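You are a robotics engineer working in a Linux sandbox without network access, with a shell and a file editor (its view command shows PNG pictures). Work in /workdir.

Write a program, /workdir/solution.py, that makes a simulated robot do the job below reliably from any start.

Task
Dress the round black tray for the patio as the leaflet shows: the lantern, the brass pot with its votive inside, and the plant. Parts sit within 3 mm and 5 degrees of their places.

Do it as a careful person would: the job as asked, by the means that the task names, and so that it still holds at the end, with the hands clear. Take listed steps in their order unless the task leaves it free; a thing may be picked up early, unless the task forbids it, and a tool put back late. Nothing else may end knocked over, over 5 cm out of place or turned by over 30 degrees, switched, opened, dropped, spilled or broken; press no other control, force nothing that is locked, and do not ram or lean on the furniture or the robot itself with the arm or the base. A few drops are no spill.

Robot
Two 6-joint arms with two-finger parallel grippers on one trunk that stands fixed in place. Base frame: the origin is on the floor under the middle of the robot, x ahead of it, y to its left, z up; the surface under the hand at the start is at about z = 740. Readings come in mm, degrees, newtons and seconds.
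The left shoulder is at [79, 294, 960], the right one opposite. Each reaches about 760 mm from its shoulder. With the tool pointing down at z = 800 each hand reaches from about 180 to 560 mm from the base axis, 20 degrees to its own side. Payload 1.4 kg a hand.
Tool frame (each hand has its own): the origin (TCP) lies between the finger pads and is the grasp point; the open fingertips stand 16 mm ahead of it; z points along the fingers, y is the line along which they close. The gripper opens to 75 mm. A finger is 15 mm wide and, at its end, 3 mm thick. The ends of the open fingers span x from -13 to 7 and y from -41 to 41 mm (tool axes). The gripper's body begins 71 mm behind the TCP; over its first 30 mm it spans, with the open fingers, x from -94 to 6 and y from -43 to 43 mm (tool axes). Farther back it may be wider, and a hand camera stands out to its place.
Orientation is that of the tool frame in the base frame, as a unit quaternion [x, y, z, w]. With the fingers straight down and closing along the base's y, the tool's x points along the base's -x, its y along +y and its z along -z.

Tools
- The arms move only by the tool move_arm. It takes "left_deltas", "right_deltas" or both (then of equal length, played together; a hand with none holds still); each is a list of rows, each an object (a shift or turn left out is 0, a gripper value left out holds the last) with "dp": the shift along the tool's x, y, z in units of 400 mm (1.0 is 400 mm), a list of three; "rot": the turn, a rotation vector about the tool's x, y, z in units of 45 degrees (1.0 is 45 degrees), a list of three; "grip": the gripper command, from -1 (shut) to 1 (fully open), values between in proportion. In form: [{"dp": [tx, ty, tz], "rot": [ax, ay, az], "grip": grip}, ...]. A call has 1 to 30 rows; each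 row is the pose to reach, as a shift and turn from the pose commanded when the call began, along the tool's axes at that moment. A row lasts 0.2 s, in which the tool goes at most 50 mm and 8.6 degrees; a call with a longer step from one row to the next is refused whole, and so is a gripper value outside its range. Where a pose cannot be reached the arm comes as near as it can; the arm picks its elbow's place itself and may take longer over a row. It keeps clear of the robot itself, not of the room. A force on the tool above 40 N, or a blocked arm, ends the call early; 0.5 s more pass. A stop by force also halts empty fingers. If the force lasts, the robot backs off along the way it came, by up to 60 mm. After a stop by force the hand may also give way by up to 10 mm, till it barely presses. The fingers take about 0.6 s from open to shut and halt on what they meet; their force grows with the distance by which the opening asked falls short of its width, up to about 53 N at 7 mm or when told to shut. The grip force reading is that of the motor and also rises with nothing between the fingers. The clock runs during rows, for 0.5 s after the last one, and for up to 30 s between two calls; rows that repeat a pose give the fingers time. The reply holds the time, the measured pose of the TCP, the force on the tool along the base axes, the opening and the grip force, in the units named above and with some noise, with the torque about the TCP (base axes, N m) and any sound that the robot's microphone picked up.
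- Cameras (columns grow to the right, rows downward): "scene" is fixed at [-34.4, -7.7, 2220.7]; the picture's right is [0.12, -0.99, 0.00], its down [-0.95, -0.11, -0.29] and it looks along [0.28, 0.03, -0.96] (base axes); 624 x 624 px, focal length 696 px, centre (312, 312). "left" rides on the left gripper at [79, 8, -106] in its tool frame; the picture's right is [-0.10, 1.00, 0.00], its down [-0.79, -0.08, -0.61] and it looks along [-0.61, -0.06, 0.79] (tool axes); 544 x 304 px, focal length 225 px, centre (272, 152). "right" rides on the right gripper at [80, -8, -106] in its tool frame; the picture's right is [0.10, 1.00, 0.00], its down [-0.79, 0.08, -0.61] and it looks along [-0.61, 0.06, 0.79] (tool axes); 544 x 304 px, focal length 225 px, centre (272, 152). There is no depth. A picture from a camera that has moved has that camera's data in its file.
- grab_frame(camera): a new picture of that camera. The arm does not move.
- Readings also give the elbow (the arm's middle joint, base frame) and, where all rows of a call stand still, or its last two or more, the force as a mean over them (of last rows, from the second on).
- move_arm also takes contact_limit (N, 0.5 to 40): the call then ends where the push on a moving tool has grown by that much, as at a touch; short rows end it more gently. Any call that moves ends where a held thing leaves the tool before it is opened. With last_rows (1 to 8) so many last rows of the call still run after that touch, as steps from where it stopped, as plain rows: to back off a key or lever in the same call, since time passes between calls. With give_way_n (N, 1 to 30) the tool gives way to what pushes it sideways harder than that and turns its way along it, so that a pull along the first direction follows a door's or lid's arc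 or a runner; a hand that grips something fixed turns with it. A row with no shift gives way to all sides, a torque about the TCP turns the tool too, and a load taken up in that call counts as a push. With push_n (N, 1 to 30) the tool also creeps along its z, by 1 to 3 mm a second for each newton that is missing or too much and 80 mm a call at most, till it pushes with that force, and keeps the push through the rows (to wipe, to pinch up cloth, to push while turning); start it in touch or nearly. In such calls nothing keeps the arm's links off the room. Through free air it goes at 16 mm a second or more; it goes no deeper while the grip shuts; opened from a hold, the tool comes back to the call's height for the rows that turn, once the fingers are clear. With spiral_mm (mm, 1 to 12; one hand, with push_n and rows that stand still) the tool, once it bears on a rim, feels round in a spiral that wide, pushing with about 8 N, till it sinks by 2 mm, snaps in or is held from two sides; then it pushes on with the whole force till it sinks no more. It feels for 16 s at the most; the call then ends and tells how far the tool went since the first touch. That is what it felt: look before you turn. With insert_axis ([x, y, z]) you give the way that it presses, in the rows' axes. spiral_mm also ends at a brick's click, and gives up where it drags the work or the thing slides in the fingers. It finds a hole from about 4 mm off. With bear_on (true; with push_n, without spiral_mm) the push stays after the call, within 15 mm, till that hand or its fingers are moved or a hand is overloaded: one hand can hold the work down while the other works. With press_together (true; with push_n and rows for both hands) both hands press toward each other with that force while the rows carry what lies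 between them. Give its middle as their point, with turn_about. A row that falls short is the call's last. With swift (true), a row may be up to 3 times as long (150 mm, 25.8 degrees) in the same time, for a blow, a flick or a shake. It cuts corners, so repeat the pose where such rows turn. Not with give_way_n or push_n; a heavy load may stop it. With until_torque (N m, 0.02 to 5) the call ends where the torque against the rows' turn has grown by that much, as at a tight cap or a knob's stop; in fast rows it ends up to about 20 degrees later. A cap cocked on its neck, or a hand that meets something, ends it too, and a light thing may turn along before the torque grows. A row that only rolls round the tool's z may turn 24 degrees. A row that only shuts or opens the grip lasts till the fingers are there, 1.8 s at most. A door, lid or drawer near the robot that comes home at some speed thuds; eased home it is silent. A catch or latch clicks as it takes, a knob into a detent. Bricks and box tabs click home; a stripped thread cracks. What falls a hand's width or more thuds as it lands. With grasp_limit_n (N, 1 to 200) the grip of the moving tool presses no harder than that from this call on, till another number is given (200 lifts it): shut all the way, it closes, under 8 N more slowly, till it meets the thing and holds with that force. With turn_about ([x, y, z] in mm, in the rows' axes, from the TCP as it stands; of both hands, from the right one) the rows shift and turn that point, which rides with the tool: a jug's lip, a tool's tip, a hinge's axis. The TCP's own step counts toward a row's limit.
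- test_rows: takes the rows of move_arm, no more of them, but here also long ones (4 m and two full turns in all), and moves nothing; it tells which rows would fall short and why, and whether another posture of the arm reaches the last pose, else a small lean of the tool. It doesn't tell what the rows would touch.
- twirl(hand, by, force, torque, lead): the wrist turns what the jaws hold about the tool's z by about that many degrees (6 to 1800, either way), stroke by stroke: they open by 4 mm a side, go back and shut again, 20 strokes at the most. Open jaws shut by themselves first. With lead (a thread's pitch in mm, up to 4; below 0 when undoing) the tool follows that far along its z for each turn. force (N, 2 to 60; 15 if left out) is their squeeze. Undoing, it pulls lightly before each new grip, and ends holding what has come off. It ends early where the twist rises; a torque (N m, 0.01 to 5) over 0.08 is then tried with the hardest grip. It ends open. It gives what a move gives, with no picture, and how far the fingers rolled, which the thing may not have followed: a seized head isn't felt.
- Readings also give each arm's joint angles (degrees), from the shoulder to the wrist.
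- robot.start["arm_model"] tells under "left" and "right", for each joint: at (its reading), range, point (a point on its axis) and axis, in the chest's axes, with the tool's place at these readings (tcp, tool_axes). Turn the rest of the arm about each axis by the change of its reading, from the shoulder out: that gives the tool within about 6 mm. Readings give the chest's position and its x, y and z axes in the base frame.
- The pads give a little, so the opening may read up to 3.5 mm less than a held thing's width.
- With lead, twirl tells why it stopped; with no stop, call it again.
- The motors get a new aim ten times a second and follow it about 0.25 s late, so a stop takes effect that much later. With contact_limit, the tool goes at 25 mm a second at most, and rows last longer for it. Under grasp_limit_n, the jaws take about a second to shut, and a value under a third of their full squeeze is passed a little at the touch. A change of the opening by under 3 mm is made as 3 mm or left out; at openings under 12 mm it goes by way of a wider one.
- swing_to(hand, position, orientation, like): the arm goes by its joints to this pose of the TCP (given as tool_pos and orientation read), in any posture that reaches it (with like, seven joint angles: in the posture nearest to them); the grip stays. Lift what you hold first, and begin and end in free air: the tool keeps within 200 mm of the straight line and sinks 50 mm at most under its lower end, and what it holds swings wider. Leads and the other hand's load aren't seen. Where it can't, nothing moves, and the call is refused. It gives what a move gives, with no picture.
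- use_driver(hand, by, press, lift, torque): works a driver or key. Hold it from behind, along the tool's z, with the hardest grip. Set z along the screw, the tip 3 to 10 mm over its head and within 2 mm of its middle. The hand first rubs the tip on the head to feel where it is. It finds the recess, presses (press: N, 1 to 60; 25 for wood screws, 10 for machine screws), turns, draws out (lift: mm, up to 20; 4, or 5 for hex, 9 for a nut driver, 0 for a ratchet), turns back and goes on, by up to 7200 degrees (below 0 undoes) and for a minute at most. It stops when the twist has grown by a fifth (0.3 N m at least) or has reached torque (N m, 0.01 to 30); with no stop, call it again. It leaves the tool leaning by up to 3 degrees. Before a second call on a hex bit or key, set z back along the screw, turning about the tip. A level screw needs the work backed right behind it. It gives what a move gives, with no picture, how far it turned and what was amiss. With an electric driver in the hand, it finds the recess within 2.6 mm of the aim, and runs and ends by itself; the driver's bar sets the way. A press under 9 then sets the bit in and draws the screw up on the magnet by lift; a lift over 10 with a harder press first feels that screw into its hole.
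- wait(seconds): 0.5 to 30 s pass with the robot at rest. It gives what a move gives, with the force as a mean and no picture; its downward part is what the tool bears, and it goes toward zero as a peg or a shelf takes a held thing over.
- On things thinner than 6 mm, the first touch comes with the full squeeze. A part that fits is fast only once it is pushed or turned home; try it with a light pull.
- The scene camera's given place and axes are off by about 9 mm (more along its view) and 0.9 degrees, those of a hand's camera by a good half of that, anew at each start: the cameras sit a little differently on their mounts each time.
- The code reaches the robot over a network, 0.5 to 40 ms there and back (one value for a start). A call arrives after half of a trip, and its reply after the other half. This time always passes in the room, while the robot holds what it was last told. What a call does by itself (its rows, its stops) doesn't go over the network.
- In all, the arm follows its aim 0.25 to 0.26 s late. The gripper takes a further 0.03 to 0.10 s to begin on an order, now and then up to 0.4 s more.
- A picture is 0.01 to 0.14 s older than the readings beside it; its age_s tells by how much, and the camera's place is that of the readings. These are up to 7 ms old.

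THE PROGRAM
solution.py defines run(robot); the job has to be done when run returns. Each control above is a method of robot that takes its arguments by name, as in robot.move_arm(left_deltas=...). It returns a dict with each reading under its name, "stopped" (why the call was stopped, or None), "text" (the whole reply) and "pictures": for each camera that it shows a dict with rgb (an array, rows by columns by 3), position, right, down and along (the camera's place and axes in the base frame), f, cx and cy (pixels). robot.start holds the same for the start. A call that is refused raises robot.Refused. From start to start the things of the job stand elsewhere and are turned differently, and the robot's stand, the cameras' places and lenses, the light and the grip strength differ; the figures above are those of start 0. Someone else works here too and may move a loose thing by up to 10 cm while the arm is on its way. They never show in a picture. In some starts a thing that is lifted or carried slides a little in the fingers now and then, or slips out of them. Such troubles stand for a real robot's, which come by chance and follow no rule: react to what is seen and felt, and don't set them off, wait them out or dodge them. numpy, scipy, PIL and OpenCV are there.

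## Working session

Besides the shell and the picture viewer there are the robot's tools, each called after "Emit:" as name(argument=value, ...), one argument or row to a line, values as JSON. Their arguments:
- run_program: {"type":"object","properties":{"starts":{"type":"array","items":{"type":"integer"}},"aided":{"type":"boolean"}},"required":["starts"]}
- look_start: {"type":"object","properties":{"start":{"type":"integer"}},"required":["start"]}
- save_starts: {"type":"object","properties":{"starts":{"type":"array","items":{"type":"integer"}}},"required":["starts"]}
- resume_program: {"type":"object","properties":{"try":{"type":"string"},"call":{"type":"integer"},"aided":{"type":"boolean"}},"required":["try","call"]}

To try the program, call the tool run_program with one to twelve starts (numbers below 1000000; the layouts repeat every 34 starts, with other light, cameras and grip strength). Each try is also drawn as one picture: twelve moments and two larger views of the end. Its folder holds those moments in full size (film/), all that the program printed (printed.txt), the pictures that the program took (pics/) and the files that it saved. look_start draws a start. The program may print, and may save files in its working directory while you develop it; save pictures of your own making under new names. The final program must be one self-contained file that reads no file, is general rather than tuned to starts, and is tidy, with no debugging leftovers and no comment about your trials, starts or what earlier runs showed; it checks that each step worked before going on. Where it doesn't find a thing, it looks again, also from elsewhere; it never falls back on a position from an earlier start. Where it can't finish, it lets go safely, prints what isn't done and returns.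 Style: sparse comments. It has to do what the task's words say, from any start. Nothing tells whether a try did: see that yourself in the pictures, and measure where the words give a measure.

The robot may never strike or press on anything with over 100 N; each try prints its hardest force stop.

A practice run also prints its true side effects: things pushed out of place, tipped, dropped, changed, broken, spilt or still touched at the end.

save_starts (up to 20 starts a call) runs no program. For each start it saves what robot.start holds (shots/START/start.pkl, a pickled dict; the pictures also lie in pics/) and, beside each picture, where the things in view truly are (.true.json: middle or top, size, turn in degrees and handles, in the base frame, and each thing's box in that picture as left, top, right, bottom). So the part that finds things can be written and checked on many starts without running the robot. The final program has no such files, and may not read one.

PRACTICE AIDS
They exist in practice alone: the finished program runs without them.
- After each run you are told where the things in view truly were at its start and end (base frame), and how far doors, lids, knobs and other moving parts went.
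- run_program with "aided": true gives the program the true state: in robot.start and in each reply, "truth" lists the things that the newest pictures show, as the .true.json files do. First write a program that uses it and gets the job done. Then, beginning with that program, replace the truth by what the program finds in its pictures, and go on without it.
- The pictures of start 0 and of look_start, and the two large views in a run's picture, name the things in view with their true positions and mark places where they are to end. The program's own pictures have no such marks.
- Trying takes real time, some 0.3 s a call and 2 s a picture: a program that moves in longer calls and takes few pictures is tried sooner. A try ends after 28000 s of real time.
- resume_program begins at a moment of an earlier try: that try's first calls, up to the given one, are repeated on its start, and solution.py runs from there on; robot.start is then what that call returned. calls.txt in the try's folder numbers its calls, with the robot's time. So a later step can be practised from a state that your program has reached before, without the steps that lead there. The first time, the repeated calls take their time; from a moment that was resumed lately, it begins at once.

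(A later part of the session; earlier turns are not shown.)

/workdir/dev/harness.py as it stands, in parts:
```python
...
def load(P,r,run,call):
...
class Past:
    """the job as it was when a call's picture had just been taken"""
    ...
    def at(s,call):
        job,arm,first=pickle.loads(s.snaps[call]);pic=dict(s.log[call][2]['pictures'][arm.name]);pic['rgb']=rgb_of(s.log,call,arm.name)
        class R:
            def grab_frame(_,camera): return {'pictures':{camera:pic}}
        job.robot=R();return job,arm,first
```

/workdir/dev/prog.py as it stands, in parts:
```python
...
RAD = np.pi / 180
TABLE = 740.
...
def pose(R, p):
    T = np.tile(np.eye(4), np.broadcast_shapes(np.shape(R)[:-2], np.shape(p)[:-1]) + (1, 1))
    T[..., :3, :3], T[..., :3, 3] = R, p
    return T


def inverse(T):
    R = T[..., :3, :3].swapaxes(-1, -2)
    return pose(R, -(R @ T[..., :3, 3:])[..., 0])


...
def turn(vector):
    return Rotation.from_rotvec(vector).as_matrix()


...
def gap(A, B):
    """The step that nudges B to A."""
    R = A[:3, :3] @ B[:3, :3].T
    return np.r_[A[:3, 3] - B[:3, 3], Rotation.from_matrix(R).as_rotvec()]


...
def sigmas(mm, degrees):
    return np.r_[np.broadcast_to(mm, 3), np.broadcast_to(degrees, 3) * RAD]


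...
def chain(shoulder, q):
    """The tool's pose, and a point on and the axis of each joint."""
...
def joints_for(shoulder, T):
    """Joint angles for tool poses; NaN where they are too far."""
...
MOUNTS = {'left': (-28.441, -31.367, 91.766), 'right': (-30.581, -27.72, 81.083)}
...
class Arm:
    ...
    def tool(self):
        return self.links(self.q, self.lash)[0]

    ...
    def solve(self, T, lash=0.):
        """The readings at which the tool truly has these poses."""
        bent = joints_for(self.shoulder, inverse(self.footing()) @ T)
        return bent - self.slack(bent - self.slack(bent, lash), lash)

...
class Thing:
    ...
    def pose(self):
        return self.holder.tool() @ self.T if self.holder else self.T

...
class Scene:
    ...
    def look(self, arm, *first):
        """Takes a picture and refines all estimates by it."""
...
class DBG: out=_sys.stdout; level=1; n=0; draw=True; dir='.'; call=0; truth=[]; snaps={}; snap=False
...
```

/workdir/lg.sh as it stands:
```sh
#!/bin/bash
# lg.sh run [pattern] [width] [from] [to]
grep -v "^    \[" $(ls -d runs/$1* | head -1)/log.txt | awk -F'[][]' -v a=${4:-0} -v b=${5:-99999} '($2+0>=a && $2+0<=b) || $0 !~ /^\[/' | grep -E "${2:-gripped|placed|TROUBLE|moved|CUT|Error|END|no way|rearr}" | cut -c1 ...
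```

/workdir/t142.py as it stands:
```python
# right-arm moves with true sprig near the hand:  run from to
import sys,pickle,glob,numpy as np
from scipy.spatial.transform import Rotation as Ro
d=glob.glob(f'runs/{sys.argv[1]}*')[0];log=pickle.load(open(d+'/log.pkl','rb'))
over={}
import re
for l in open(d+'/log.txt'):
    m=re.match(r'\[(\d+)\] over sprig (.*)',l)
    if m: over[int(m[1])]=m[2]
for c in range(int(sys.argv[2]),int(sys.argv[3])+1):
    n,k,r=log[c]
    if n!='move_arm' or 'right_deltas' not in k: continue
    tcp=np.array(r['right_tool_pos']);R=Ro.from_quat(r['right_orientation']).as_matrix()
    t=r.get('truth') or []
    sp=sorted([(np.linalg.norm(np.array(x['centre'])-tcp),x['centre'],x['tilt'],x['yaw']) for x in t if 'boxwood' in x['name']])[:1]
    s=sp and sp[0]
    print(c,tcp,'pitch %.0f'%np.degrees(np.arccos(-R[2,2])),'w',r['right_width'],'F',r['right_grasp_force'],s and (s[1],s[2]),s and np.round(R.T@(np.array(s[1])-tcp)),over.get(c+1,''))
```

```bash
cd /workdir && cat t55.py; cat dev/resume_cases.py; cat dev/hooks.py | head -80
```

```text
# offline: whole sprig stage with a kinematic stand-in
import sys,time;sys.path.insert(0,'/workdir/dev')
from t53 import *
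def fake(job):
    job.calls=0
    for a in job.arms:
        def play(path,opening=None,touching=False,hold=1,a=a):
            assert np.isfinite(path).all()
            a.q=path[-1];job.calls+=1+len(path)//29
            if opening is not None: a.width=a.opening=opening
        def grip(o,n=200,a=a): a.opening=o;a.width=o or a.hold.width;job.calls+=1
        a.play=play;a.grip=grip
    def look(arm,*a):
        class V: fits={t:Fit(None,None,None,100,1,1) for t in job.known()}
        job.calls+=1;return V
    job.look=look;job.leafy=lambda *a:True
    def spot():
        for s in job.sprigs: s.missed=0
    job.spot_sprigs=spot
    class RB: grab_frame=lambda **k:None
    job.robot=RB
    return job
if __name__=='__main__':
  import prog
  for run in sys.argv[1:]:
    job=fake(state(run));o=[];t0=time.time()
    def dbg(*a,level=1):
        if a[0] in('TROUBLE','TROUBLE in recovery'): o.append(f'<{a[1]}>')
        if a[0]=='rearrange': o.append(f'r{a[1]:.1f}')
        if a[0]=='placed sprig': o.append('OK')
    prog.dbg=dbg
    try:
        for seat in job.holes()[:sum(s.T is not None for s in job.sprigs)]: job.persist(job.fit_sprig,seat)
        for a in job.arms: job.park(a)
    except Trouble as t: o.append('FAILED')
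    print(run[4:],round(time.time()-t0),job.calls,' '.join(o)[:400],flush=True)
import sys; sys.path.insert(0,'/workdir/dev')
import prog as P, harness as H, resume as R, pickle, numpy as np
CASES=[('040_start433',514,'right'),('040_start415',826,'right')]
def body(r):
    for run,call,side in CASES:
        log=pickle.load(open(f'/workdir/runs/{run}/log.pkl','rb'))
        then=log[call][2]['pictures'][side]['position']
        now=r.start['pictures'][side]['position'] if side in r.start.get('pictures',{}) else [0,0,0]
        if np.linalg.norm(np.subtract(then,now))<3: break
    else: print('no case',r.start.keys(),now);return
    print(run,call)
    job,arm,first=H.Past(run).at(call);P.DBG.call=call;P.DBG.snap=False
    for a in job.arms:
        a.friction.P=P.block_diag(a.friction.P,np.zeros((6,6)));a.friction.expect_offset(a.twists())
    job.look(arm,*first);job.robot=r;P.DBG.snap=True
    try: job.fit_sprigs();job.persist(job.review)
    except P.Trouble as t: print('Stopped',t)
    job.finish()
def run(robot):
    H.harness(robot,P,body)
# dev hooks: logging + overlays
import pickle as _pk, os as _os, sys as _sys, time as _time
np.set_printoptions(precision=2,suppress=True,linewidth=220)
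class DBG: out=_sys.stdout; level=1; n=0; draw=True; dir='.'; call=0; truth=[]; snaps={}; snap=False
_ALL={**SHAPES,"prop":PROP,"slab":SLAB[0]};_NAMES={id(s):n for n,s in _ALL.items()}
def _shape(n): return _ALL[n]
Shape.__reduce__=lambda s:(_shape,(_NAMES[id(s)],))
_HOLDS=[*HOLDS.values(),BY_LEAVES,BY_STEM,ASKEW,*TURNING["votive"],*TURNING["candle"]]
def _hold(k): return _HOLDS[k]
Hold.__reduce__=lambda s:(_hold,(_HOLDS.index(s),))
def dbg(*a,level=1,trace=False):
    if trace:
        import traceback;a=(*a,'Error',traceback.format_exc())
    if level<=DBG.level or DBG.out is not _sys.stdout: print(('' if level==1 else '    ')+f'[{DBG.call}]',*[round(float(x),2) if isinstance(x,(float,np.floating)) else x for x in a],file=DBG.out,flush=True)
def overlay(job,view,z=2):
    im=cv2.resize(view.rgb,None,fx=z,fy=z,interpolation=cv2.INTER_CUBIC);cam=view.camera
    for t in job.known():
        f=view.fits.get(t);T=inverse(cam)@t.pose()
        if f is None: continue
        col=(0,255,0) if f.match>.45 else (255,0,0)
        for p,d in zip(pixels(carry(T,f.edges[:,:3])),f.d): cv2.circle(im,tuple(((p+.5)*z*8-4).astype(int)),5,col if abs(d)<.9 else (255,0,255),-1,cv2.LINE_AA,3)
    return im
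def dbg_view(job,view,when,first=()):
    if when=='before':
        DBG.n+=1
        if DBG.snap:
            r=job.robot;job.robot=None;DBG.snaps[DBG.call]=_pk.dumps((job,view.arm,first));job.robot=r
        return
    dbg('look',DBG.n,view.arm.name,' '.join(f"{t.name[:3]}{t.name[-1]}:{f.count}/{f.match*100:.0f}" for t,f in view.fits.items() if f))
    o=''
    for t in first:
        if t.T is None: continue
        c=(t.pose()@[0,0,t.shape.height/2,1])[:3];m=[x for x in DBG.truth if x['name'].endswith(t.name)]
        if m: x=min(m,key=lambda x:norm(c-x['centre']));o+=f" | {t.name} true {np.array(x['centre']).astype(int)} t{x['tilt']} y{x['yaw']:.0f} err {np.round(c-x['centre'],1)} t{t.tilt()/RAD:.1f}"
    if o: dbg('   ',o)
    if DBG.draw: cv2.imwrite(f'{DBG.dir}/v{DBG.call:03d}.jpg',overlay(job,view)[...,::-1],[1,85])
```

```bash
cd /workdir && python t142.py 048_start456 494 512; echo; python t142.py 048_start456 578 604; ./lg.sh 048_start456 'look|true' 200 580 603
```

```text
494 [ 675.2 -228.3  845.9] pitch 35 w 75.0 F 0.0 ([733.0, -255.0, 762.0], 90) [ 19.   4. 103.] 
496 [ 677.  -209.2  835.9] pitch 41 w 75.0 F 0.0 ([733.0, -255.0, 762.0], 90) [ 24.   2. 101.] 
498 [ 694.4 -285.4  833.5] pitch 48 w 70.0 F 0.0 ([733.0, -255.0, 762.0], 90) [18. 11. 84.] 
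500 [ 702.5 -287.3  815.6] pitch 49 w 70.0 F 0.3 ([733.0, -255.0, 762.0], 90) [ 6. 12. 68.] 
502 [ 709.3 -292.9  781.1] pitch 48 w 70.0 F 0.0 ([733.0, -255.0, 762.0], 90) [-19.   6.  44.] 
504 [ 716.5 -292.3  790.6] pitch 49 w 45.0 F 0.1 ([742.0, -259.0, 762.0], 90) [-10.   7.  49.] 
505 [ 716.5 -292.1  790.6] pitch 49 w 37.0 F 5.2 ([742.0, -259.0, 762.0], 90) [-9.  7. 49.] 
506 [ 716.5 -292.1  790.5] pitch 49 w 34.5 F 8.6 ([742.0, -259.0, 762.0], 89) [-10.   7.  49.] 
507 [ 716.5 -292.1  790.5] pitch 49 w 34.5 F 8.3 ([742.0, -259.0, 762.0], 89) [-10.   7.  49.] 
509 [ 719.4 -291.7  823.4] pitch 49 w 34.5 F 8.5 ([744.0, -260.0, 791.0], 89) [-6.  8. 51.] 
511 [ 426.7 -326.2  845.3] pitch 44 w 34.5 F 8.2 ([449.0, -288.0, 820.0], 89) [-15.   3.  49.] 
512 [ 299.1 -344.5  803.5] pitch 43 w 34.5 F 8.6 ([323.0, -303.0, 782.0], 89) [-20.   2.  48.] 

579 [ 704.8 -217.3  835.9] pitch 51 w 75.0 F 0.1 ([749.0, -158.0, 763.0], 90) [ 20. -21. 100.] 
581 [ 718.3 -194.3  844.9] pitch 54 w 70.0 F 0.0 ([749.0, -158.0, 763.0], 90) [38. 13. 86.] 
582 [ 717.2 -188.4  824.1] pitch 53 w 70.0 F 0.0 ([749.0, -158.0, 763.0], 90) [22.  6. 72.] 
584 [ 718.4 -192.3  800.9] pitch 53 w 70.0 F 0.0 ([749.0, -158.0, 763.0], 90) [ 2.  5. 59.] 
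586 [ 734.7 -195.6  785.3] pitch 55 w 70.0 F 0.0 ([749.0, -158.0, 763.0], 90) [-7. 17. 42.] 
588 [ 731.3 -197.1  782.7] pitch 55 w 70.0 F 0.0 ([749.0, -158.0, 763.0], 90) [-11.  15.  43.] 
590 [ 731.2 -196.   783.7] pitch 55 w 70.0 F 0.1 ([749.0, -158.0, 763.0], 90) [-10.  14.  43.] 
592 [ 730.1 -196.2  782.8] pitch 55 w 70.0 F 0.1 ([749.0, -158.0, 763.0], 90) [-11.  13.  44.] 
594 [ 738.4 -195.9  799. ] pitch 56 w 39.0 F 0.7 ([763.0, -165.0, 762.0], 90) [ 7. 10. 53.] 
595 [ 741.3 -193.8  803.4] pitch 57 w 28.2 F 10.9 ([769.0, -165.0, 762.0], 90) [12.  8. 56.] 
596 [ 741.4 -193.8  803.5] pitch 57 w 26.8 F 5.1 ([769.0, -164.0, 762.0], 90) [11.  8. 56.] 
597 [ 741.4 -193.8  803.5] pitch 57 w 26.8 F 5.3 ([769.0, -164.0, 762.0], 90) [11.  8. 56.] 
599 [ 750.5 -193.4  867.3] pitch 60 w 26.8 F 5.8 ([776.0, -164.0, 824.0], 92) [15. 12. 55.] 
601 [ 640.1 -374.3  955.9] pitch 51 w 26.8 F 5.0 ([661.0, -404.0, 912.0], 87) [11. -1. 56.] 
602 [ 560.5 -370.   905.9] pitch 52 w 0.0 F 15.2 ([578.0, -561.0, 762.0], 90) [ -6. -23. 239.] 
603 [ 560.5 -369.7  906.3] pitch 52 w 49.8 F 0.0 ([578.0, -561.0, 762.0], 90) [ -6. -23. 239.] 
604 [ 561.4 -369.7  950.8] pitch 52 w 49.8 F 0.0 ([578.0, -561.0, 762.0], 90) [ 29. -29. 266.] 
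[580] look 249 right sprg:19/100 leat:31/97
[580]      | sprig true [ 749 -158  763] t90 y152 err [ 1.6 -2.1 -1.9] t89.8
[583] look 250 right leat:69/80 slee:15/33
[583]      | sprig true [ 749 -158  763] t90 y152 err [ 1.6 -2.2 -1.9] t89.8
[585] look 251 right leat:57/88 slee:18/17
[585]      | sprig true [ 749 -158  763] t90 y152 err [ 1.5 -2.2 -1.9] t89.8
[587] look 252 right leat:53/83
[587]      | sprig true [ 749 -158  763] t90 y152 err [ 1.5 -2.2 -1.9] t89.8
[589] look 253 right leat:51/86
[589]      | sprig true [ 749 -158  763] t90 y152 err [ 1.5 -2.2 -1.9] t89.8
[591] look 254 right leat:52/92
[591]      | sprig true [ 749 -158  763] t90 y152 err [ 1.5 -2.2 -1.9] t89.8
[593] look 255 right leat:51/90
[593]      | sprig true [ 749 -158  763] t90 y152 err [ 1.5 -2.2 -1.9] t89.8
[598] look 256 right leat:74/81
[598]      | sprig true [ 769 -164  762] t90 y147 err [-13.    3.7   0.3] t91.7
[600] look 257 right leat:89/12
[600]      | sprig true [ 776 -164  824] t92 y148 err [-8.6  4.2  2.3] t93.5
```

```bash
cd /workdir && cat t53.py | head -60; cat src/e_scene.py | sed -n 1,140p
```

```text
# offline: reachability of detected sprigs once the rigid parts are placed
import sys,pickle,os;sys.path.insert(0,'/workdir/dev')
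import build;build.dev()
from prog import *
import harness as H,t48
DBG.level=0;DBG.draw=False
def state(run):
    f=f'tmp/state_{run}.pkl'
    if not os.path.exists(f):
        if run.startswith('019'):
            job,views,truth=t48.load(run);job.find_sprigs(views,job.sprigs)
        else:
            p=H.Past(run);job=p.at(max(p.snaps))[0]
        pickle.dump(({n:t.T for n,t in job.parts.items()},[s.T for s in job.sprigs],[a.error for a in job.arms]),open(f,'wb'))
    parts,sprigs,errs=pickle.load(open(f,'rb'))
    class R: start=pickle.load(open('shots/0/start.pkl','rb'))
    job=Job(R)
    for n,T in parts.items(): job.parts[n].T=T
    for s,T in zip(job.sprigs,sprigs): s.T=T
    for a,e in zip(job.arms,errs): a.error=e;a.q=PARKED*[a.side,1,1,1,1,1]
    for n,s in job.seats.items(): job.parts[n].T=shift(*s.spot());job.placed[job.parts[n]]=s
    return job
if __name__=='__main__':
  for run in sys.argv[1:]:
    job=state(run);arm=job.right;o=run[4:]
    left=[s for s in job.sprigs if s.T is not None]
    for seat in job.holes():
        if not left: break
        c=[(job.choose(s,seat,[arm])[0],s) for s in left];cost,s=min(c,key=lambda x:x[0]);how='d'
        if cost>7:
            r=[(job.rearrangement(arm,s),s) for s in left];(c2,hold,g),s2=min(r,key=lambda x:x[0][0])
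            if np.isfinite(c2): cost,s,how=c2,s2,'S' if hold is BY_STEM else 'L'
        if not np.isfinite(cost):
            for s in left:
                L=inverse(job.leaflet.T)@s.T
                o+=f'\n   STUCK tip{s.T[:3,3].round()} axis{s.T[:3,2]} in leaflet tip{L[:3,3].round()} top{(L@[0,0,138,1])[:3].round()}'
            break
        o+=f' {how}{cost:.1f}';left.remove(s);s.T=shift(*seat.spot());job.placed[s]=seat
    print(o,flush=True)


# ---------------------------------------------------------------- the scene

SLIDES = (.8, (1, 1, 3), 2), (.8, (2, 2, 13), 3), (.5, (7, 7, 9), 10)
SHOVES = (.62, (5, 5, .3), (.3, .3, 4)), (.62, (12, 12, 1), (1, 1, 10))
SPRIG_RESTS = (23, [0]), (63, [0]), (45, [-20, 20, 40]), (107, [90]), (130, [0, 30, 60])
SPRIG_PROBES = np.array(
    [(r, z, 0) for r, z in ((0, 72), (0, 86), (0, 101), (0, 116), (0, 130), (12, 85), (-12, 85), (13, 102), (-13, 102), (11, 119), (-11, 119))]
    + [(0, z, 1) for z in (4, 12, 20, 28, 36, 44, 52)]
    + [(r, z, 2) for r, z in ((28, 85), (-28, 85), (28, 115), (-28, 115), (0, 145), (14, 141), (-14, 141))]
    + [(r, z, 3) for r, z in ((0, -6), (9, 15), (-9, 15), (9, 35), (-9, 35), (12, 54), (-12, 54))], float)
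SLAB = Shape([(-152, 0), (152, 0), (152, 68), (-152, 68)], depth=1040), shift(z=829)
PROP = Shape([(0, 0), (193, 0), (134, 265)], depth=250)
BOARD = np.array([(20, -210, 40), (20, 210, 40), (134, 210, 265), (134, -210, 265)], float)
TRUNK = Shape([(-130, 0), (50, 0), (50, 550), (-130, 550)], depth=280), shift(z=890)


class Scene:
    """All that is known about the arms and the things, and the ways to learn more by looking."""

    def __init__(self, robot):
        self.robot, self.belief = robot, Belief()
        self.left, self.right = self.arms = [Arm(self, name) for name in ('left', 'right')]
        self.parts = {name: Thing(self.belief, name) for name in SHAPES if name not in ('hand', 'sprig')}
        self.sprigs = [Thing(self.belief, 'sprig') for _ in HOLES]
        self.tray, self.planter, self.leaflet, self.block = (self.parts[name] for name in ('tray', 'planter', 'leaflet', 'block'))
        self.wood, self.setbacks = {}, 0
        self.random = np.random.default_rng(0)

    def known(self):
        return [thing for thing in [*self.parts.values(), *self.sprigs] if thing.T is not None]

    def bodies(self, ignore=()):
        """Shapes and poses of the things and of the robot's stand."""
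        things = [thing for thing in self.known() if thing not in ignore]
        return [(thing.shape, thing.pose()) for thing in things] + [(PROP, self.leaflet.T)] * (self.leaflet in things) + [SLAB]

    def other(self, arm):
        return self.right if arm is self.left else self.left

    def look(self, arm, *first):
        """Takes a picture and refines all estimates by it."""
        picture = self.robot.grab_frame(camera=arm.name)['pictures'][arm.name]
        axes = Rotation.from_matrix(np.transpose([picture[k] for k in ('right', 'down', 'along')])).as_matrix()
        arm.moved(joints_for(arm.shoulder, pose(axes, picture['position']) @ inverse(arm.mount)))
        view = View(picture['rgb'], arm)
        dbg_view(self, view, 'before', first)
        if arm.hand_looks < 4 and arm.width > OPEN - 1 and not arm.held:
            self.see_hand(view)
        view.mask_hand()
        view.mask_arm(self.other(arm))
        eye = arm.camera()[:3, 3]
        rest = sorted(self.known(), key=lambda thing: norm(thing.spot() - eye) / thing.shape.radius ** .5)
        for thing in [*first, *(thing for thing in rest if thing not in first)]:
            self.track(view, thing, thing in first or thing.missed > 0)
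        view.camera, view.q, view.lash = arm.camera(), arm.q, arm.lash
        dbg_view(self, view, 'after', first)
        return view

    def absorb(self, fit, relative, blur):
        H = np.linalg.solve(np.eye(6) + fit.H * blur ** 2, fit.H)

        def measure():
            T, J = relative()
            return gap(fit.T, T) + fit.rest, J

        self.belief.fuse(measure, H)

    def rest(self, thing, host, spot, play):
        """Takes into account that a thing stands flat on a spot of its host, within some play."""
        def measure():
            left = np.r_[spot() - thing.spot(), np.cross(thing.pose()[:3, 2], [0, 0, 1])]
            return left, thing.jacobian() - lever(thing.spot() - host.spot()) @ host.jacobian() * [[1], [1], [1], [0], [0], [0]]

        self.belief.fuse(measure, np.diag(sigmas((play, play, .6), (.3, .3, 1e3)) ** -2))

    def see_hand(self, view):
        arm = view.arm

        def relative():
            lens, J = arm.lens(), np.zeros((6, len(self.belief.P)))
            J[:, arm.index[LENS]] = -both(lens).T @ lever(-lens[:3, 3])
            return inverse(lens), J

        T, J = relative()
        fit = view.fit(SHAPES['hand'], T, J @ self.belief.P @ J.T)
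        dbg('hand', arm.name, fit and (fit.count, round(fit.match, 2)))
        if fit and fit.match > .6:
            self.absorb(fit, relative, sigmas(.25, .25))
            arm.hand_looks += 1

    def relative(self, arm, thing):
        """A thing's pose as an arm's camera sees it, and how that depends on the estimates."""
        camera = arm.camera()
        return inverse(camera) @ thing.pose(), both(camera).T @ (thing.jacobian() - arm.jacobian(thing.spot(), True))

    def in_front(self, arm, thing):
        back = inverse(arm.camera())
        return [(shape, back @ T) for shape, T in self.bodies([thing])]

    def hidden(self, points, eye, ignore, *margins):
        return any(shape.hides(carry(inverse(T), points), (inverse(T) @ np.r_[eye, 1])[:3], *margins).any() for shape, T in self.bodies(ignore))

    def covered(self, thing):
        """Whether a part as wide as it stands or hangs close over it, and shades its edges."""
        offsets = [other.spot() - thing.spot() for other in self.parts.values()
                   if other is not thing and other.T is not None and -8 < other.shape.radius - thing.shape.radius < 40]
        return not thing.holder and any(norm(off[:2]) < 20 and -2 < off[Z] < thing.shape.height + 12 for off in offsets)

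    def track(self, view, thing, follow=False):
        """Refines the estimates by one thing's outline. follow: also if it has moved a little."""
        arm = view.arm
        T, J = self.relative(arm, thing)
        if norm(T[:3, 3]) > 700 or not len(view.visible(thing.shape, T)):
            return None
        S, others = J @ self.belief.P @ J.T, self.in_front(arm, thing)
        faded, lattice = thing.shape.fades if thing.shaded else None, thing.name == 'sleeve'
        if lattice and thing.holder is self.other(arm):
            faded, follow = PALE, False  # from the side, any of its rows may pass for its foot
        fit, moved = view.fit(thing.shape, T, S, others, faded), None
        if lattice and thing.holder is arm and fit and fit.count < 130:
            return None  # a glimpse of it fits in too many ways
        axes = both(arm.camera())
        for content, *slip in (SLIDES if thing.holder else SHOVES) if follow and fit and fit.count >= 24 else ():
            if fit.match < content / (1 + (thing is self.tray)):
                again = view.fit(thing.shape, T, S + axes.T @ thing.spread(*slip) @ axes, others, faded)
                sure = .85 if fit.count < 60 and self.covered(thing) else .6
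                if again and again.match > max(sure, fit.match + (1 - content) / 2 + 3 / fit.count) and again.count > .7 * fit.count:
                    dbg('moved', thing.name, fit.match, again.match, gap(again.T, fit.T) / sigmas(1, 1))
                    fit, moved = again, slip
        for slide in (-8, 8, -16, 16) if follow and thing.shape.tip and fit and fit.count >= 20 and fit.match < .8 else ():
            slip = 4 * abs(thing.pose()[:3, 2]), 0
            again = view.fit(thing.shape, T @ shift(z=slide), S + axes.T @ thing.spread(*slip) @ axes, others)
            if again and again.match > max(.87, fit.match + .12 + 2 / fit.count) and again.count > .9 * fit.count:
                dbg('moved along', slide, fit.count, fit.match, again.count, again.match, gap(again.T, fit.T) / sigmas(1, 1))
                fit, moved = again, (4 * slip[0] + 1, 1)
        if moved:
            thing.loosen(*moved)
        view.fits[thing] = fit
```

```bash
cd /workdir && cat > t160.py <<'EOF'
# right-arm joint readings and row sums by call:  run from to
import sys,pickle,glob,numpy as np
np.set_printoptions(precision=2,suppress=True,linewidth=200)
from scipy.spatial.transform import Rotation as Ro
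d=glob.glob(f'runs/{sys.argv[1]}*')[0];log=pickle.load(open(d+'/log.pkl','rb'))
for c in range(int(sys.argv[2]),int(sys.argv[3])+1):
    n,k,r=log[c]
    if n!='move_arm' or 'right_deltas' not in k: continue
    a=r['right_joint angles'];row=k['right_deltas'][-1];R=Ro.from_quat(r['right_orientation']).as_matrix()
    print(c,len(k['right_deltas']),'q',np.array(a)[[0,1,3,4,5,6]],'cmd step',R@np.array(row['dp'])*400,R@np.array(row['rot'])*45,'tcp',r['right_tool_pos'],'F',r['right_contact_force'],'skew %.0f'%np.degrees(np.arcsin(R[2,1])),[x for x in r if 'reach' in x],r['stopped'])
EOF
python t160.py 048_start456 498 509; echo; python t160.py 048_start456 581 599; grep -E "^    \[(58[2-9]|59[0-9])\]" runs/048_start456*/log.txt | cut -c1-200
```

```text
498 13 q [ -3.   60.9  56.5  22.4  60.7 -60.4] cmd step [ 24.52 -45.95 -57.84] [50.67  2.55  5.96] tcp [694.4, -285.4, 833.5] F [-15.0, 1.2, 0.4] skew -22 [] None
500 9 q [ -3.2  64.3  54.4  20.4  60.5 -60.7] cmd step [ 15.95  -6.36 -13.88] [-0.89 -3.26  1.05] tcp [702.5, -287.3, 815.6] F [-12.4, 1.9, 2.2] skew -23 [] None
502 13 q [ -3.8  70.8  49.   20.4  59.9 -61.1] cmd step [ -1.42  -6.04 -39.16] [0.18 2.79 0.  ] tcp [709.3, -292.9, 781.1] F [-14.8, 2.6, 2.9] skew -22 [] None
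504 6 q [ -3.7  71.1  47.   20.7  60.  -61.1] cmd step [ 6.7   2.89 19.61] [-0.64 -2.17 -0.76] tcp [716.5, -292.3, 790.6] F [-3.3, 0.6, 0.1] skew -23 [] None
505 3 q [ -3.7  71.1  47.   20.7  60.  -61.1] cmd step [0. 0. 0.] [0. 0. 0.] tcp [716.5, -292.1, 790.6] F [-3.1, 0.2, 0.9] skew -23 [] None
506 3 q [ -3.7  71.1  47.   20.7  60.  -61.1] cmd step [0. 0. 0.] [0. 0. 0.] tcp [716.5, -292.1, 790.5] F [-2.5, 1.8, 0.7] skew -23 [] None
507 3 q [ -3.7  71.1  47.   20.7  60.  -61.1] cmd step [0. 0. 0.] [0. 0. 0.] tcp [716.5, -292.1, 790.5] F [-2.1, 0.9, 0.6] skew -23 [] None
509 12 q [ -3.6  69.4  43.   26.2  60.  -61.1] cmd step [11.62  0.92 75.12] [-0.2  -4.13  0.12] tcp [719.4, -291.7, 823.4] F [-0.2, -0.1, -3.8] skew -23 [] None

581 30 q [  3.9  69.   41.1  21.7  61.  -31.6] cmd step [ -9.13   2.58 -31.18] [-76.39 -57.05  80.75] tcp [718.3, -194.3, 844.9] F [-13.9, -0.9, 1.3] skew -7 [] None
582 6 q [  4.6  71.1  41.   21.6  60.1 -40.1] cmd step [  0.98   6.9  -18.37] [-3.6  -3.45  5.56] tcp [717.2, -188.4, 824.1] F [0.0, -0.2, 3.2] skew -12 [] None
584 6 q [  4.3  73.6  41.2  19.2  59.9 -40.3] cmd step [  5.06 -10.66 -19.29] [ 0.05 -0.5  -0.62] tcp [718.4, -192.3, 800.9] F [-7.5, -0.5, 2.1] skew -11 [] None
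586 10 q [  3.8  79.4  34.7  17.2  59.6 -40.6] cmd step [ 15.92  -7.49 -14.73] [ 0.12 -2.64 -0.32] tcp [734.7, -195.6, 785.3] F [-17.2, -0.2, 3.9] skew -14 [] None
588 6 q [  3.7  78.8  36.   17.2  59.7 -40.6] cmd step [ 5.94 -2.89 38.78] [-0.26 -2.03 -1.39] tcp [731.3, -197.1, 782.7] F [10.2, 0.7, -4.1] skew -13 [] None
590 5 q [  3.8  78.8  35.8  17.4  59.7 -40.6] cmd step [-0.63  4.76 -0.08] [-0.02 -0.02  0.35] tcp [731.2, -196.0, 783.7] F [18.9, 0.4, -4.4] skew -13 [] None
592 5 q [  3.8  78.4  36.8  16.9  59.7 -40.5] cmd step [0.03 0.9  0.1 ] [-0.   -0.04  0.04] tcp [730.1, -196.2, 782.8] F [15.4, 1.3, -3.3] skew -13 [] None
594 6 q [  3.8  78.1  35.1  16.8  59.7 -40.7] cmd step [ -4.     0.12 -20.37] [-0.08  2.05  0.05] tcp [738.4, -195.9, 799.0] F [3.3, -0.1, 1.4] skew -15 [] None
595 3 q [  3.8  78.1  34.8  15.9  59.3 -40.7] cmd step [0. 0. 0.] [0. 0. 0.] tcp [741.3, -193.8, 803.4] F [4.9, 0.5, -0.1] skew -15 [] None
596 3 q [  3.8  78.1  34.8  15.9  59.2 -40.7] cmd step [0. 0. 0.] [0. 0. 0.] tcp [741.4, -193.8, 803.5] F [5.4, 1.2, 1.1] skew -15 [] None
597 3 q [  3.8  78.1  34.8  15.9  59.2 -40.7] cmd step [0. 0. 0.] [0. 0. 0.] tcp [741.4, -193.8, 803.5] F [4.2, 1.1, 0.4] skew -15 [] None
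599 13 q [  3.8  75.5  27.4  23.   59.2 -40.7] cmd step [ 6.58  2.05 89.84] [ 0.61 -6.18  0.51] tcp [750.5, -193.4, 867.3] F [10.5, 1.4, -1.6] skew -18 [] None
    [582] play r 36 q [  4.62  71.1   41.    21.6   29.9  -40.1 ] err [ 0.02  0.77 -0.46  0.52  0.01 -0.2 ] way [ 1  1  1 -1  1 -1]
    [584] play r 6 q [  4.24  73.6   41.2   19.2   30.09 -40.3 ] err [-0.22  0.26  0.94  0.14 -0.08 -0.08] way [-1  1  1 -1  1 -1]
    [586] play r 10 q [  3.8   79.41  34.67  17.16  30.39 -40.61] err [ 0.13  0.3  -1.32 -0.34 -0.04 -0.03] way [-1  1 -1 -1  1 -1]
    [588] play r 6 q [  3.71  78.81  36.01  17.2   30.3  -40.6 ] err [ 0.04  0.   -0.14 -0.36 -0.05 -0.01] way [-1 -1  1 -1  0  0]
    [590] play r 5 q [  3.81  78.79  35.82  17.42  30.31 -40.6 ] err [ 0.14 -0.03 -0.33 -0.1   0.03 -0.02] way [ 0 -1  1 -1  0  0]
    [592] play r 5 q [  3.79  78.39  36.8   16.91  30.3  -40.5 ] err [ 0.04 -0.44  0.66 -0.57  0.06  0.06] way [ 0 -1  1 -1  0  0]
    [599] play r 13 q [  3.81  75.51  27.38  22.96  30.79 -40.71] err [ 0.01 -0.97 -3.28  1.67  0.06 -0.01] way [ 0 -1 -1  1  0  0]
```

```bash
cd /workdir && cat dev/harness.py | head -90; cat > t161.py <<'EOF'
import sys,pickle,glob,numpy as np
np.set_printoptions(precision=2,suppress=True,linewidth=200)
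d=glob.glob(f'runs/{sys.argv[1]}*')[0];log=pickle.load(open(d+'/log.pkl','rb'))
for c in range(int(sys.argv[2]),int(sys.argv[3])+1):
    n,k,r=log[c]
    print(c,n,[x for x in k if 'deltas' not in x],r.get('time_s'),r.get('right_tool_pos'),r.get('right_joint angles'),r['pictures']['right']['position'] if 'right' in r.get('pictures',{}) else '')
EOF
python t161.py 048_start456 584 595
```

```text
import sys,pickle,traceback,time,os,json
import numpy as np,cv2
class Proxy:
    def __init__(s,robot,DBG):
        s.r=robot;s.start=robot.start;s.Refused=robot.Refused;s.log=[('start',{},robot.start)];s.D=DBG;s.seen=[];s.note(robot.start)
    def note(s,r):
        new=r.get('truth') or []
        s.seen=[t for t in s.seen if not any(t['name']==x['name'] and ('sprig' != t['name'][-5:] or np.linalg.norm(np.subtract(t['centre'],x['centre']))<25) for x in new)]+list(new)
        s.D.truth=s.seen
    def __getattr__(s,n):
        if n.startswith('__'): raise AttributeError(n)
        def f(**k):
            r=getattr(s.r,n)(**k);s.D.call+=1;s.log.append((n,k,dict(r,pictures={c:dict(p,png=cv2.imencode('.png',p['rgb'])[1],rgb=None) for c,p in r.get('pictures',{}).items()})))
            if n=='grab_frame': s.note(r)
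            return r
        return f
def snapshot(job,name):
    r=job.robot;job.robot=None;pickle.dump(job,open(name,'wb'));job.robot=r
def harness(robot,P,body):
    P.DBG.out=open('log.txt','w');P.DBG.snap=True;P.DBG.snaps={};P.DBG.call=P.DBG.n=0;r=Proxy(robot,P.DBG);t=time.process_time()
    try: body(r)
    except Exception:
        print(traceback.format_exc()[-600:]);P.dbg(traceback.format_exc())
    P.dbg('END cpu',time.process_time()-t,'calls',P.DBG.call)
    pickle.dump([(n,k,{'truth':x.get('truth')}) for n,k,x in r.log],open('truth.pkl','wb'))
    pickle.dump(r.log,open('log.pkl','wb'));pickle.dump(P.DBG.snaps,open('snaps.pkl','wb'))
def report(P,job,truth=None):
    truth=truth or P.DBG.truth
    for t in job.known():
        c=(t.pose()@[0,0,t.shape.height/2,1])[:3] if t.name!='leaflet' else (t.pose()@[96,0,132,1])[:3]
        m=[x for x in truth if x['name'].endswith(t.name)]
        if m:
            x=min(m,key=lambda x:np.linalg.norm(c-x['centre']));z=t.pose()[:3,2]
            yaw=np.arctan2(z[1],z[0]) if t.name=='sprig' else np.arctan2(*t.pose()[1::-1,0])
            P.dbg('REP',t.name,c,'err',c-x['centre'],'tilt',t.tilt()/P.RAD,x['tilt'],'yaw',yaw/P.RAD,x['yaw'])
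    P.dbg('unknown',[t.name for t in [*job.parts.values(),*job.sprigs] if t.T is None])
class Replay:
    """replays a logged run, as long as the calls are of the same kind"""
    class Refused(Exception): pass
    def __init__(s,d): s.log=pickle.load(open(d+'/log.pkl','rb'));s.start=s.log[0][2];s.k=0
    def __getattr__(s,n):
        if n.startswith('__'): raise AttributeError(n)
        def f(**k):
            s.k+=1;assert s.log[s.k][0]==n,(s.k,n);return s.log[s.k][2]
        return f
def load(P,r,run,call):
    job=pickle.load(open(f'/workdir/runs/{run}/job{call}.pkl','rb'));job.robot=r;P.DBG.call=call
    for t in [*job.parts.values(),*job.sprigs]: t.shape=P.SHAPES[t.name]
    fresh=object.__new__(P.Job);r0=pickle.load(open(f'/workdir/shots/0/start.pkl','rb'))
    class R: start=r0
    fresh.__init__(R)
    for k,v in vars(fresh).items():
        if not hasattr(job,k): setattr(job,k,v)
    for a,b in zip([*job.arms,*job.parts.values(),*job.sprigs],[*fresh.arms,*fresh.parts.values(),*fresh.sprigs]):
        for k,v in vars(b).items():
            if not hasattr(a,k): setattr(a,k,v)
    for n,s in fresh.seats.items(): s.host=job.parts[s.host.name];job.seats[n]=s
    return job

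def rgb_of(log,call,name):
    return cv2.imdecode(log[call][2]['pictures'][name]['png'],cv2.IMREAD_COLOR)
class Past:
    """the job as it was when a call's picture had just been taken"""
    def __init__(s,run):
        import glob
        d=sorted(glob.glob(f'/workdir/runs/{run}*'))[0];s.log=pickle.load(open(d+'/log.pkl','rb'));s.snaps=pickle.load(open(d+'/snaps.pkl','rb'));s.dir=d
    def at(s,call):
        job,arm,first=pickle.loads(s.snaps[call]);pic=dict(s.log[call][2]['pictures'][arm.name]);pic['rgb']=rgb_of(s.log,call,arm.name)
        class R:
            def grab_frame(_,camera): return {'pictures':{camera:pic}}
        job.robot=R();return job,arm,first
584 move_arm [] 1069.3 [718.4, -192.3, 800.9] [4.3, 73.6, 0.0, 41.2, 19.2, 59.9, -40.3] 
585 grab_frame ['camera'] None None None [ 642.9 -299.7  805. ]
586 move_arm [] 1072.0 [734.7, -195.6, 785.3] [3.8, 79.4, 0.0, 34.7, 17.2, 59.6, -40.6] 
587 grab_frame ['camera'] None None None [ 658.8 -303.4  785.2]
588 move_arm [] 1073.8 [731.3, -197.1, 782.7] [3.7, 78.8, 0.0, 36.0, 17.2, 59.7, -40.6] 
589 grab_frame ['camera'] None None None [ 655.3 -304.6  783.7]
590 move_arm [] 1075.4 [731.2, -196.0, 783.7] [3.8, 78.8, 0.0, 35.8, 17.4, 59.7, -40.6] 
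591 grab_frame ['camera'] None None None [ 655.4 -303.6  784.6]
592 move_arm [] 1077.0 [730.1, -196.2, 782.8] [3.8, 78.4, 0.0, 36.8, 16.9, 59.7, -40.5] 
593 grab_frame ['camera'] None None None [ 654.6 -303.8  783.9]
594 move_arm ['grasp_limit_n'] 1079.3 [738.4, -195.9, 799.0] [3.8, 78.1, 0.0, 35.1, 16.8, 59.7, -40.7] 
595 move_arm [] 1080.5 [741.3, -193.8, 803.4] [3.8, 78.1, 0.0, 34.8, 15.9, 59.3, -40.7] 
```

```bash
cd /workdir && cat > t162.py <<'EOF'
import sys;sys.path.insert(0,'/workdir/dev')
from prog import *
import harness as H
DBG.level=0;DBG.draw=False
p=H.Past('048_start456')
for c in 583,585,587,589,591,593:
    job,arm,first=p.at(c);s=first[0]
    goal=s.pose()@job.failed_grasps[-1:][0] if 0 else job.failed_grasps[-1]
    a=arm.tool();sp=s.pose()
    job.look(arm,*first)
    b=arm.tool()
    print(c,'before',gap(a,goal)/sigmas(1,1),'after',gap(b,goal)/sigmas(1,1),'sprig moved',gap(s.pose(),sp)/sigmas(1,1),'lash',arm.lash,'q',arm.q/RAD,'solve',arm.solve(goal,arm.lash)/RAD)
print(goal, s.pose(), inverse(s.pose())@goal, TABLE)
print(arm.error.reshape(6,6)/RAD)
EOF
OMP_NUM_THREADS=1 python t162.py
```

```text
583 before [-7.91  2.91 47.15 -0.25  0.72 -0.34] after [-8.92  3.74 46.11 -0.19  0.96 -0.2 ] sprig moved [-0.07 -0.02 -0.03  0.   -0.    0.  ] lash [ 0.97  1.   -1.    1.    0.75 -0.97] q [  4.61  71.86  39.61  22.2   29.85 -40.09] solve [  4.13  79.17  35.91  17.84  30.4  -40.57]
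585 before [-8.28  4.45 23.34 -0.21  1.06  0.08] after [-8.71  4.73 22.87 -0.19  1.16  0.12] sprig moved [-0.02 -0.01 -0.01  0.    0.   -0.  ] lash [-0.71  1.   -1.    1.    0.56 -1.  ] q [  4.27  74.3   39.87  19.73  30.   -40.31] solve [  3.74  79.15  35.9   17.79  30.35 -40.58]
587 before [ 7.98  1.47  6.98  0.05 -1.73  0.08] after [ 7.53  1.86  6.67  0.11 -1.62  0.14] sprig moved [-0.02 -0.01  0.   -0.    0.   -0.  ] lash [-1.    1.   -1.    1.    0.87 -1.  ] q [  3.79  80.29  32.95  17.95  30.36 -40.61] solve [  3.68  79.16  35.89  17.77  30.35 -40.6 ]
589 before [ 4.39  0.4   4.39  0.05 -0.89 -0.  ] after [ 4.23  0.63  4.38  0.08 -0.86  0.04] sprig moved [-0.   -0.    0.01 -0.    0.   -0.  ] lash [-1.    1.   -1.    1.    0.58 -0.73] q [  3.7   79.75  34.17  18.04  30.3  -40.56] solve [  3.67  79.18  35.88  17.78  30.29 -40.57]
591 before [ 4.53  0.36  5.41  0.07 -0.9  -0.  ] after [ 4.36  0.57  5.29  0.08 -0.87  0.03] sprig moved [-0.01 -0.    0.   -0.    0.   -0.  ] lash [-0.51  1.   -1.    1.    0.46 -0.65] q [  3.79  79.71  34.05  18.19  30.28 -40.54] solve [  3.78  79.18  35.87  17.78  30.26 -40.55]
593 before [ 3.75  0.36  4.72  0.06 -0.86  0.  ] after [ 3.46  0.61  4.42  0.07 -0.8   0.05] sprig moved [-0.01 -0.01 -0.    0.   -0.    0.  ] lash [-0.61  1.   -1.    1.    0.57 -0.6 ] q [  3.78  79.4   34.82  17.78  30.3  -40.53] solve [  3.75  79.18  35.86  17.78  30.27 -40.53]
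[[  -0.27   -0.78    0.56  728.12]
 [  -0.6     0.59    0.54 -197.52]
 [  -0.75   -0.19   -0.63  765.62]
 [   0.      0.      0.      1.  ]] [[ -0.     0.87  -0.48 783.95]
 [ -0.    -0.48  -0.87 -99.84]
 [ -1.    -0.     0.   760.89]
 [  0.     0.     0.     1.  ]] [[  0.75   0.19   0.63  -4.35]
 [  0.05  -0.97   0.23  -1.49]
 [  0.65  -0.14  -0.74 112.51]
 [  0.     0.     0.     1.  ]] 740.0
[[  -0.23    0.49    0.07    3.13   -0.1    -1.54]
 [   0.07    0.03    0.07    0.22    0.2    -0.03]
 [  -0.23   -0.15   -0.07   -0.12   -0.18   -0.11]
 [   0.      0.05   -0.01    0.7     0.83    0.  ]
 [ 635.29  123.56 -146.84   -0.1    -1.06    0.  ]
 [ 103.73 -378.68  -93.61    0.3    -0.5     0.  ]]
```

```bash
cd /workdir && sed -n 60,135p src/a_geom.py; cat > t163.py <<'EOF'
import sys,glob,pickle;sys.path.insert(0,'/workdir/dev')
from prog import *
for run in sys.argv[1:]:
    d=glob.glob(f'runs/{run}*')[0];log=pickle.load(open(d+'/log.pkl','rb'))
    rows=[]
    for n,k,r in log:
        if n!='move_arm' or 'right_deltas' not in k: continue
        a=r['right_joint angles'];s=1
        q=np.array([s*a[0],a[1],a[3],a[4],s*(90-a[5]),s*a[6]])*RAD
        sh=np.array([60.,-300,960]);T=chain(sh,q)[0];R=Rotation.from_quat(r['right_orientation']).as_matrix()
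        q2=joints_for(sh,pose(R,r['right_tool_pos']))
        rows.append([*q/RAD,*(r['right_tool_pos']-T[:3,3]),*gap(pose(R,[0,0,0]),pose(T[:3,:3],[0,0,0]))[3:]/RAD,*(q2-q)/RAD])
    rows=np.array(rows)
    for lo,hi in (20,38),(38,45),(45,60),(60,80),(80,100),(100,150):
        m=(rows[:,2]>lo)&(rows[:,2]<=hi)
        if m.any(): print(run,lo,hi,m.sum(),'pos',rows[m,6:9].mean(0),rows[m,6:9].std(0),'rot',rows[m,9:12].mean(0),'dq',np.nanmean(rows[m,12:],0))
EOF
OMP_NUM_THREADS=1 python t163.py 048_start456 048_start422 048_start454
```

```text
def turn(vector):
    return Rotation.from_rotvec(vector).as_matrix()


def nudged(T, step):
    """T shifted and turned about its own origin, along its parent's axes."""
    step = np.asarray(step, float)
    return pose(turn(step[..., 3:]) @ T[..., :3, :3], T[..., :3, 3] + step[..., :3])


def gap(A, B):
    """The step that nudges B to A."""
    R = A[:3, :3] @ B[:3, :3].T
    return np.r_[A[:3, 3] - B[:3, 3], Rotation.from_matrix(R).as_rotvec()]


def along(axis, origin):
    """A pose whose z is this axis, with its y level."""
    return shift(*origin) @ spin(Z, np.arctan2(axis[Y], axis[X])) @ spin(Y, np.arccos(np.clip(axis[Z], -1, 1)))


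def upright(T):
    """A pose tipped about its origin until its z points up."""
    return pose(turn(np.cross(T[:3, 2], UP)) @ T[:3, :3], T[:3, 3])


def lever(offset):
    """Maps a step about one point to the same step about a point this far from it."""
    M = np.eye(6)
    M[:3, 3:] = np.cross(np.eye(3), offset).T
    return M


def both(R):
    return block_diag(R[:3, :3], R[:3, :3])


def unit(v):
    return v / np.maximum(norm(v, axis=-1, keepdims=True), 1e-9)


def wrap(angle, period=2 * np.pi):
    return (angle + period / 2) % period - period / 2


def sigmas(mm, degrees):
    return np.r_[np.broadcast_to(mm, 3), np.broadcast_to(degrees, 3) * RAD]


def grid(*axes):
    return [a.ravel() for a in np.meshgrid(*axes, indexing='ij')]


# ---------------------------------------------------------------- kinematics

OFFSET, UPPER, FORE, WRIST, CRANK = 20., 264., 252.24, 74., 13.76 * RAD
TCP = np.array([44., 0., 166.3])
LOW = np.array([-130, -84, 7, -85.5, -85.5, -115]) * RAD
HIGH = np.array([130, 114, 171, 85.5, 85.5, 115]) * RAD
STRETCHED = 29 * RAD


def chain(shoulder, q):
    """The tool's pose, and a point on and the axis of each joint."""
    swing = spin(Z, q[..., 0])
    out, side, up = (swing[..., :3, k] for k in range(3))
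    pitch = q[..., 1] + q[..., 2] + q[..., 3]
    points = [shoulder + 0 * out, shoulder + OFFSET * out]
    for length, a in ((UPPER, q[..., 1]), (FORE, q[..., 1] + q[..., 2] - CRANK), (WRIST, pitch)):
        points.append(points[-1] + length * (out * np.sin(a)[..., None] + up * np.cos(a)[..., None]))
    link = swing @ spin(Y, pitch)
    T = link @ spin(X, -q[..., 4]) @ spin(Z, q[..., 5])
    T[..., :3, 3] = points[-1] + T[..., :3, :3] @ TCP
    axes = [up, side, side, side, -link[..., :3, 0], T[..., :3, 2]]
    return T, np.stack(points + points[-1:], -2), np.stack(axes, -2)
048_start456 20 38 9 pos [0.05 0.15 0.17] [0.19 0.21 0.22] rot [-0.02 -0.02 -0.02] dq [ 0.02 -0.01 -0.   -0.   -0.05  0.01]
048_start456 38 45 7 pos [ 0.03 -0.17 -0.  ] [0.15 0.41 0.29] rot [0.   0.03 0.02] dq [-0.02  0.06 -0.14  0.12  0.03 -0.04]
048_start456 45 60 39 pos [ 0.02 -0.03 -0.03] [0.17 0.35 0.3 ] rot [-0.01  0.01  0.01] dq [-0.    0.03 -0.05  0.03  0.   -0.02]
048_start456 60 80 43 pos [ 0.03 -0.06  0.05] [0.19 0.28 0.32] rot [-0.03  0.    0.  ] dq [ 0.    0.01 -0.02  0.02 -0.02 -0.01]
048_start456 80 100 40 pos [-0.04  0.01 -0.  ] [0.2  0.22 0.25] rot [ 0.01 -0.   -0.01] dq [ 0.   -0.02  0.03 -0.01 -0.    0.01]
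048_start456 100 150 136 pos [0.   0.02 0.01] [0.22 0.21 0.24] rot [-0.    0.    0.01] dq [ 0.01  0.   -0.01  0.01 -0.   -0.  ]
048_start422 20 38 1 pos [-0.03  0.36 -0.11] [0. 0. 0.] rot [-0.02  0.11  0.13] dq [ 0.02  0.29 -0.62  0.48  0.05 -0.1 ]
048_start422 38 45 10 pos [ 0.06 -0.    0.07] [0.19 0.25 0.24] rot [ 0.02  0.   -0.02] dq [-0.    0.04 -0.08  0.05  0.01  0.02]
048_start422 45 60 23 pos [-0.02  0.04  0.03] [0.13 0.38 0.36] rot [ 0.01  0.01 -0.01] dq [ 0.    0.01 -0.04  0.05 -0.    0.01]
048_start422 60 80 18 pos [0.05 0.07 0.01] [0.18 0.21 0.25] rot [ 0.02 -0.02 -0.02] dq [ 0.01 -0.01  0.02 -0.05 -0.    0.04]
048_start422 80 100 51 pos [-0.03  0.    0.01] [0.23 0.21 0.27] rot [-0.02 -0.    0.01] dq [ 0.01 -0.   -0.    0.   -0.01  0.  ]
048_start422 100 150 152 pos [0.   0.01 0.01] [0.23 0.21 0.24] rot [ 0.    0.01 -0.  ] dq [ 0.    0.   -0.01  0.01 -0.    0.01]
048_start454 20 38 2 pos [-0.09  0.21 -0.34] [0.15 0.25 0.29] rot [-0.    0.02  0.  ] dq [ 0.02  0.02  0.03 -0.03 -0.01  0.02]
048_start454 38 45 8 pos [ 0.01  0.13 -0.01] [0.23 0.28 0.36] rot [0.04 0.   0.01] dq [ 0.    0.01 -0.01  0.    0.03  0.01]
048_start454 45 60 20 pos [-0.03 -0.03 -0.01] [0.18 0.31 0.42] rot [ 0.    0.01 -0.01] dq [ 0.   -0.   -0.    0.02 -0.01  0.01]
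048_start454 60 80 23 pos [-0.01 -0.02  0.03] [0.26 0.26 0.31] rot [ 0.   -0.   -0.02] dq [-0.   -0.   -0.01  0.01 -0.01  0.01]
048_start454 80 100 74 pos [-0.04 -0.03 -0.05] [0.21 0.24 0.3 ] rot [-0.02  0.02 -0.01] dq [-0.    0.01 -0.01  0.02 -0.    0.01]
048_start454 100 150 119 pos [0.   0.   0.03] [0.24 0.24 0.23] rot [ 0.01 -0.   -0.01] dq [-0.01 -0.01 -0.    0.    0.01  0.  ]
```

```bash
cd /workdir && cat > t164.py <<'EOF'
import sys,glob,pickle;sys.path.insert(0,'/workdir/dev')
from prog import *
for run in sys.argv[1:]:
  d=glob.glob(f'runs/{run}*')[0];log=pickle.load(open(d+'/log.pkl','rb'))
  for side in 'left','right':
    rows=[];last=None
    def cam(p): return pose(Rotation.from_matrix(np.transpose([p[k] for k in ('right','down','along')])).as_matrix(),p['position'])
    def tool(r): return pose(Rotation.from_quat(r[side+'_orientation']).as_matrix(),r[side+'_tool_pos'])
    M0=inverse(tool(log[0][2]))@cam(log[0][2]['pictures'][side]);ref=pose(turn(np.array(MOUNTS[side])*RAD),M0[:3,3])
    for c,(n,k,r) in enumerate(log):
        if n=='move_arm': last=r if side+'_deltas' in k else None
        elif n=='grab_frame' and last and side in r['pictures']:
            M=inverse(tool(last))@cam(r['pictures'][side]);a=last[side+'_joint angles']
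            rows.append([c,a[3],*gap(M,ref)/sigmas(1,1)])
    rows=np.array(rows)
    print(run,side,'start',gap(M0,ref)/sigmas(1,1))
    for lo,hi in (20,45),(45,80),(80,150):
        m=(rows[:,1]>lo)&(rows[:,1]<=hi)
        if m.any(): print('   ',lo,hi,m.sum(),rows[m,2:].mean(0),rows[m,2:].std(0))
print(log[0][2]['pictures'][side]['right'],log[0][2]['right_orientation'])
EOF
OMP_NUM_THREADS=1 python t164.py 048_start456 048_start422 048_start454
```

```text
048_start456 left start [ 0.    0.    0.    0.06 -0.07  0.04]
    45 80 33 [ 0.74 -0.42  0.28 -0.02 -0.05  0.01] [0.39 0.52 0.22 0.08 0.07 0.03]
    80 150 55 [ 0.58 -0.32  0.03  0.   -0.05  0.04] [0.49 0.47 0.27 0.07 0.07 0.05]
048_start456 right start [ 0.    0.    0.   -0.02 -0.09 -0.02]
    20 45 10 [ 0.16 -0.89  1.25  0.05 -0.04 -0.01] [0.5  0.45 0.25 0.08 0.04 0.04]
    45 80 62 [ 0.34 -0.85  0.5   0.05 -0.01  0.01] [0.93 0.71 0.51 0.09 0.05 0.06]
    80 150 94 [ 0.13 -0.61  0.55  0.04 -0.04  0.02] [0.69 0.61 0.58 0.07 0.07 0.07]
048_start422 left start [0.   0.   0.   0.05 0.   0.  ]
    45 80 38 [0.17 0.29 0.14 0.01 0.02 0.06] [0.29 0.29 0.23 0.05 0.05 0.05]
    80 150 62 [ 0.07  0.24  0.12 -0.02  0.01  0.04] [0.35 0.39 0.21 0.05 0.05 0.05]
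048_start422 right start [ 0.    0.    0.   -0.08 -0.07  0.01]
    20 45 6 [ 0.87 -1.23  0.76  0.05 -0.    0.03] [0.25 0.26 0.17 0.05 0.03 0.04]
    45 80 34 [ 0.88 -0.52  0.45  0.02  0.01  0.04] [0.45 1.02 0.37 0.06 0.04 0.05]
    80 150 117 [ 0.63 -0.53  0.25 -0.   -0.01  0.05] [0.64 0.74 0.38 0.05 0.05 0.04]
048_start454 left start [0.   0.   0.   0.01 0.01 0.04]
    20 45 16 [-0.05 -0.1  -0.19  0.03  0.03  0.01] [0.31 0.43 0.21 0.07 0.06 0.04]
    45 80 56 [ 0.02 -0.33 -0.18  0.03 -0.01  0.01] [0.37 0.4  0.21 0.05 0.06 0.05]
    80 150 149 [ 0.18 -0.39 -0.28  0.02 -0.02  0.02] [0.39 0.33 0.2  0.06 0.05 0.05]
048_start454 right start [ 0.    0.    0.    0.09 -0.03  0.09]
    20 45 8 [-0.16 -1.04 -0.62  0.06 -0.05  0.03] [0.22 0.4  0.27 0.04 0.04 0.04]
    45 80 32 [-0.96 -0.52 -0.48  0.02  0.03  0.01] [0.57 0.49 0.26 0.05 0.05 0.04]
    80 150 96 [-0.51 -0.68 -0.23  0.02  0.    0.03] [0.62 0.5  0.39 0.06 0.05 0.04]
[-0.08  1.    0.01] [0.007, 1.0, 0.004, -0.013]
```

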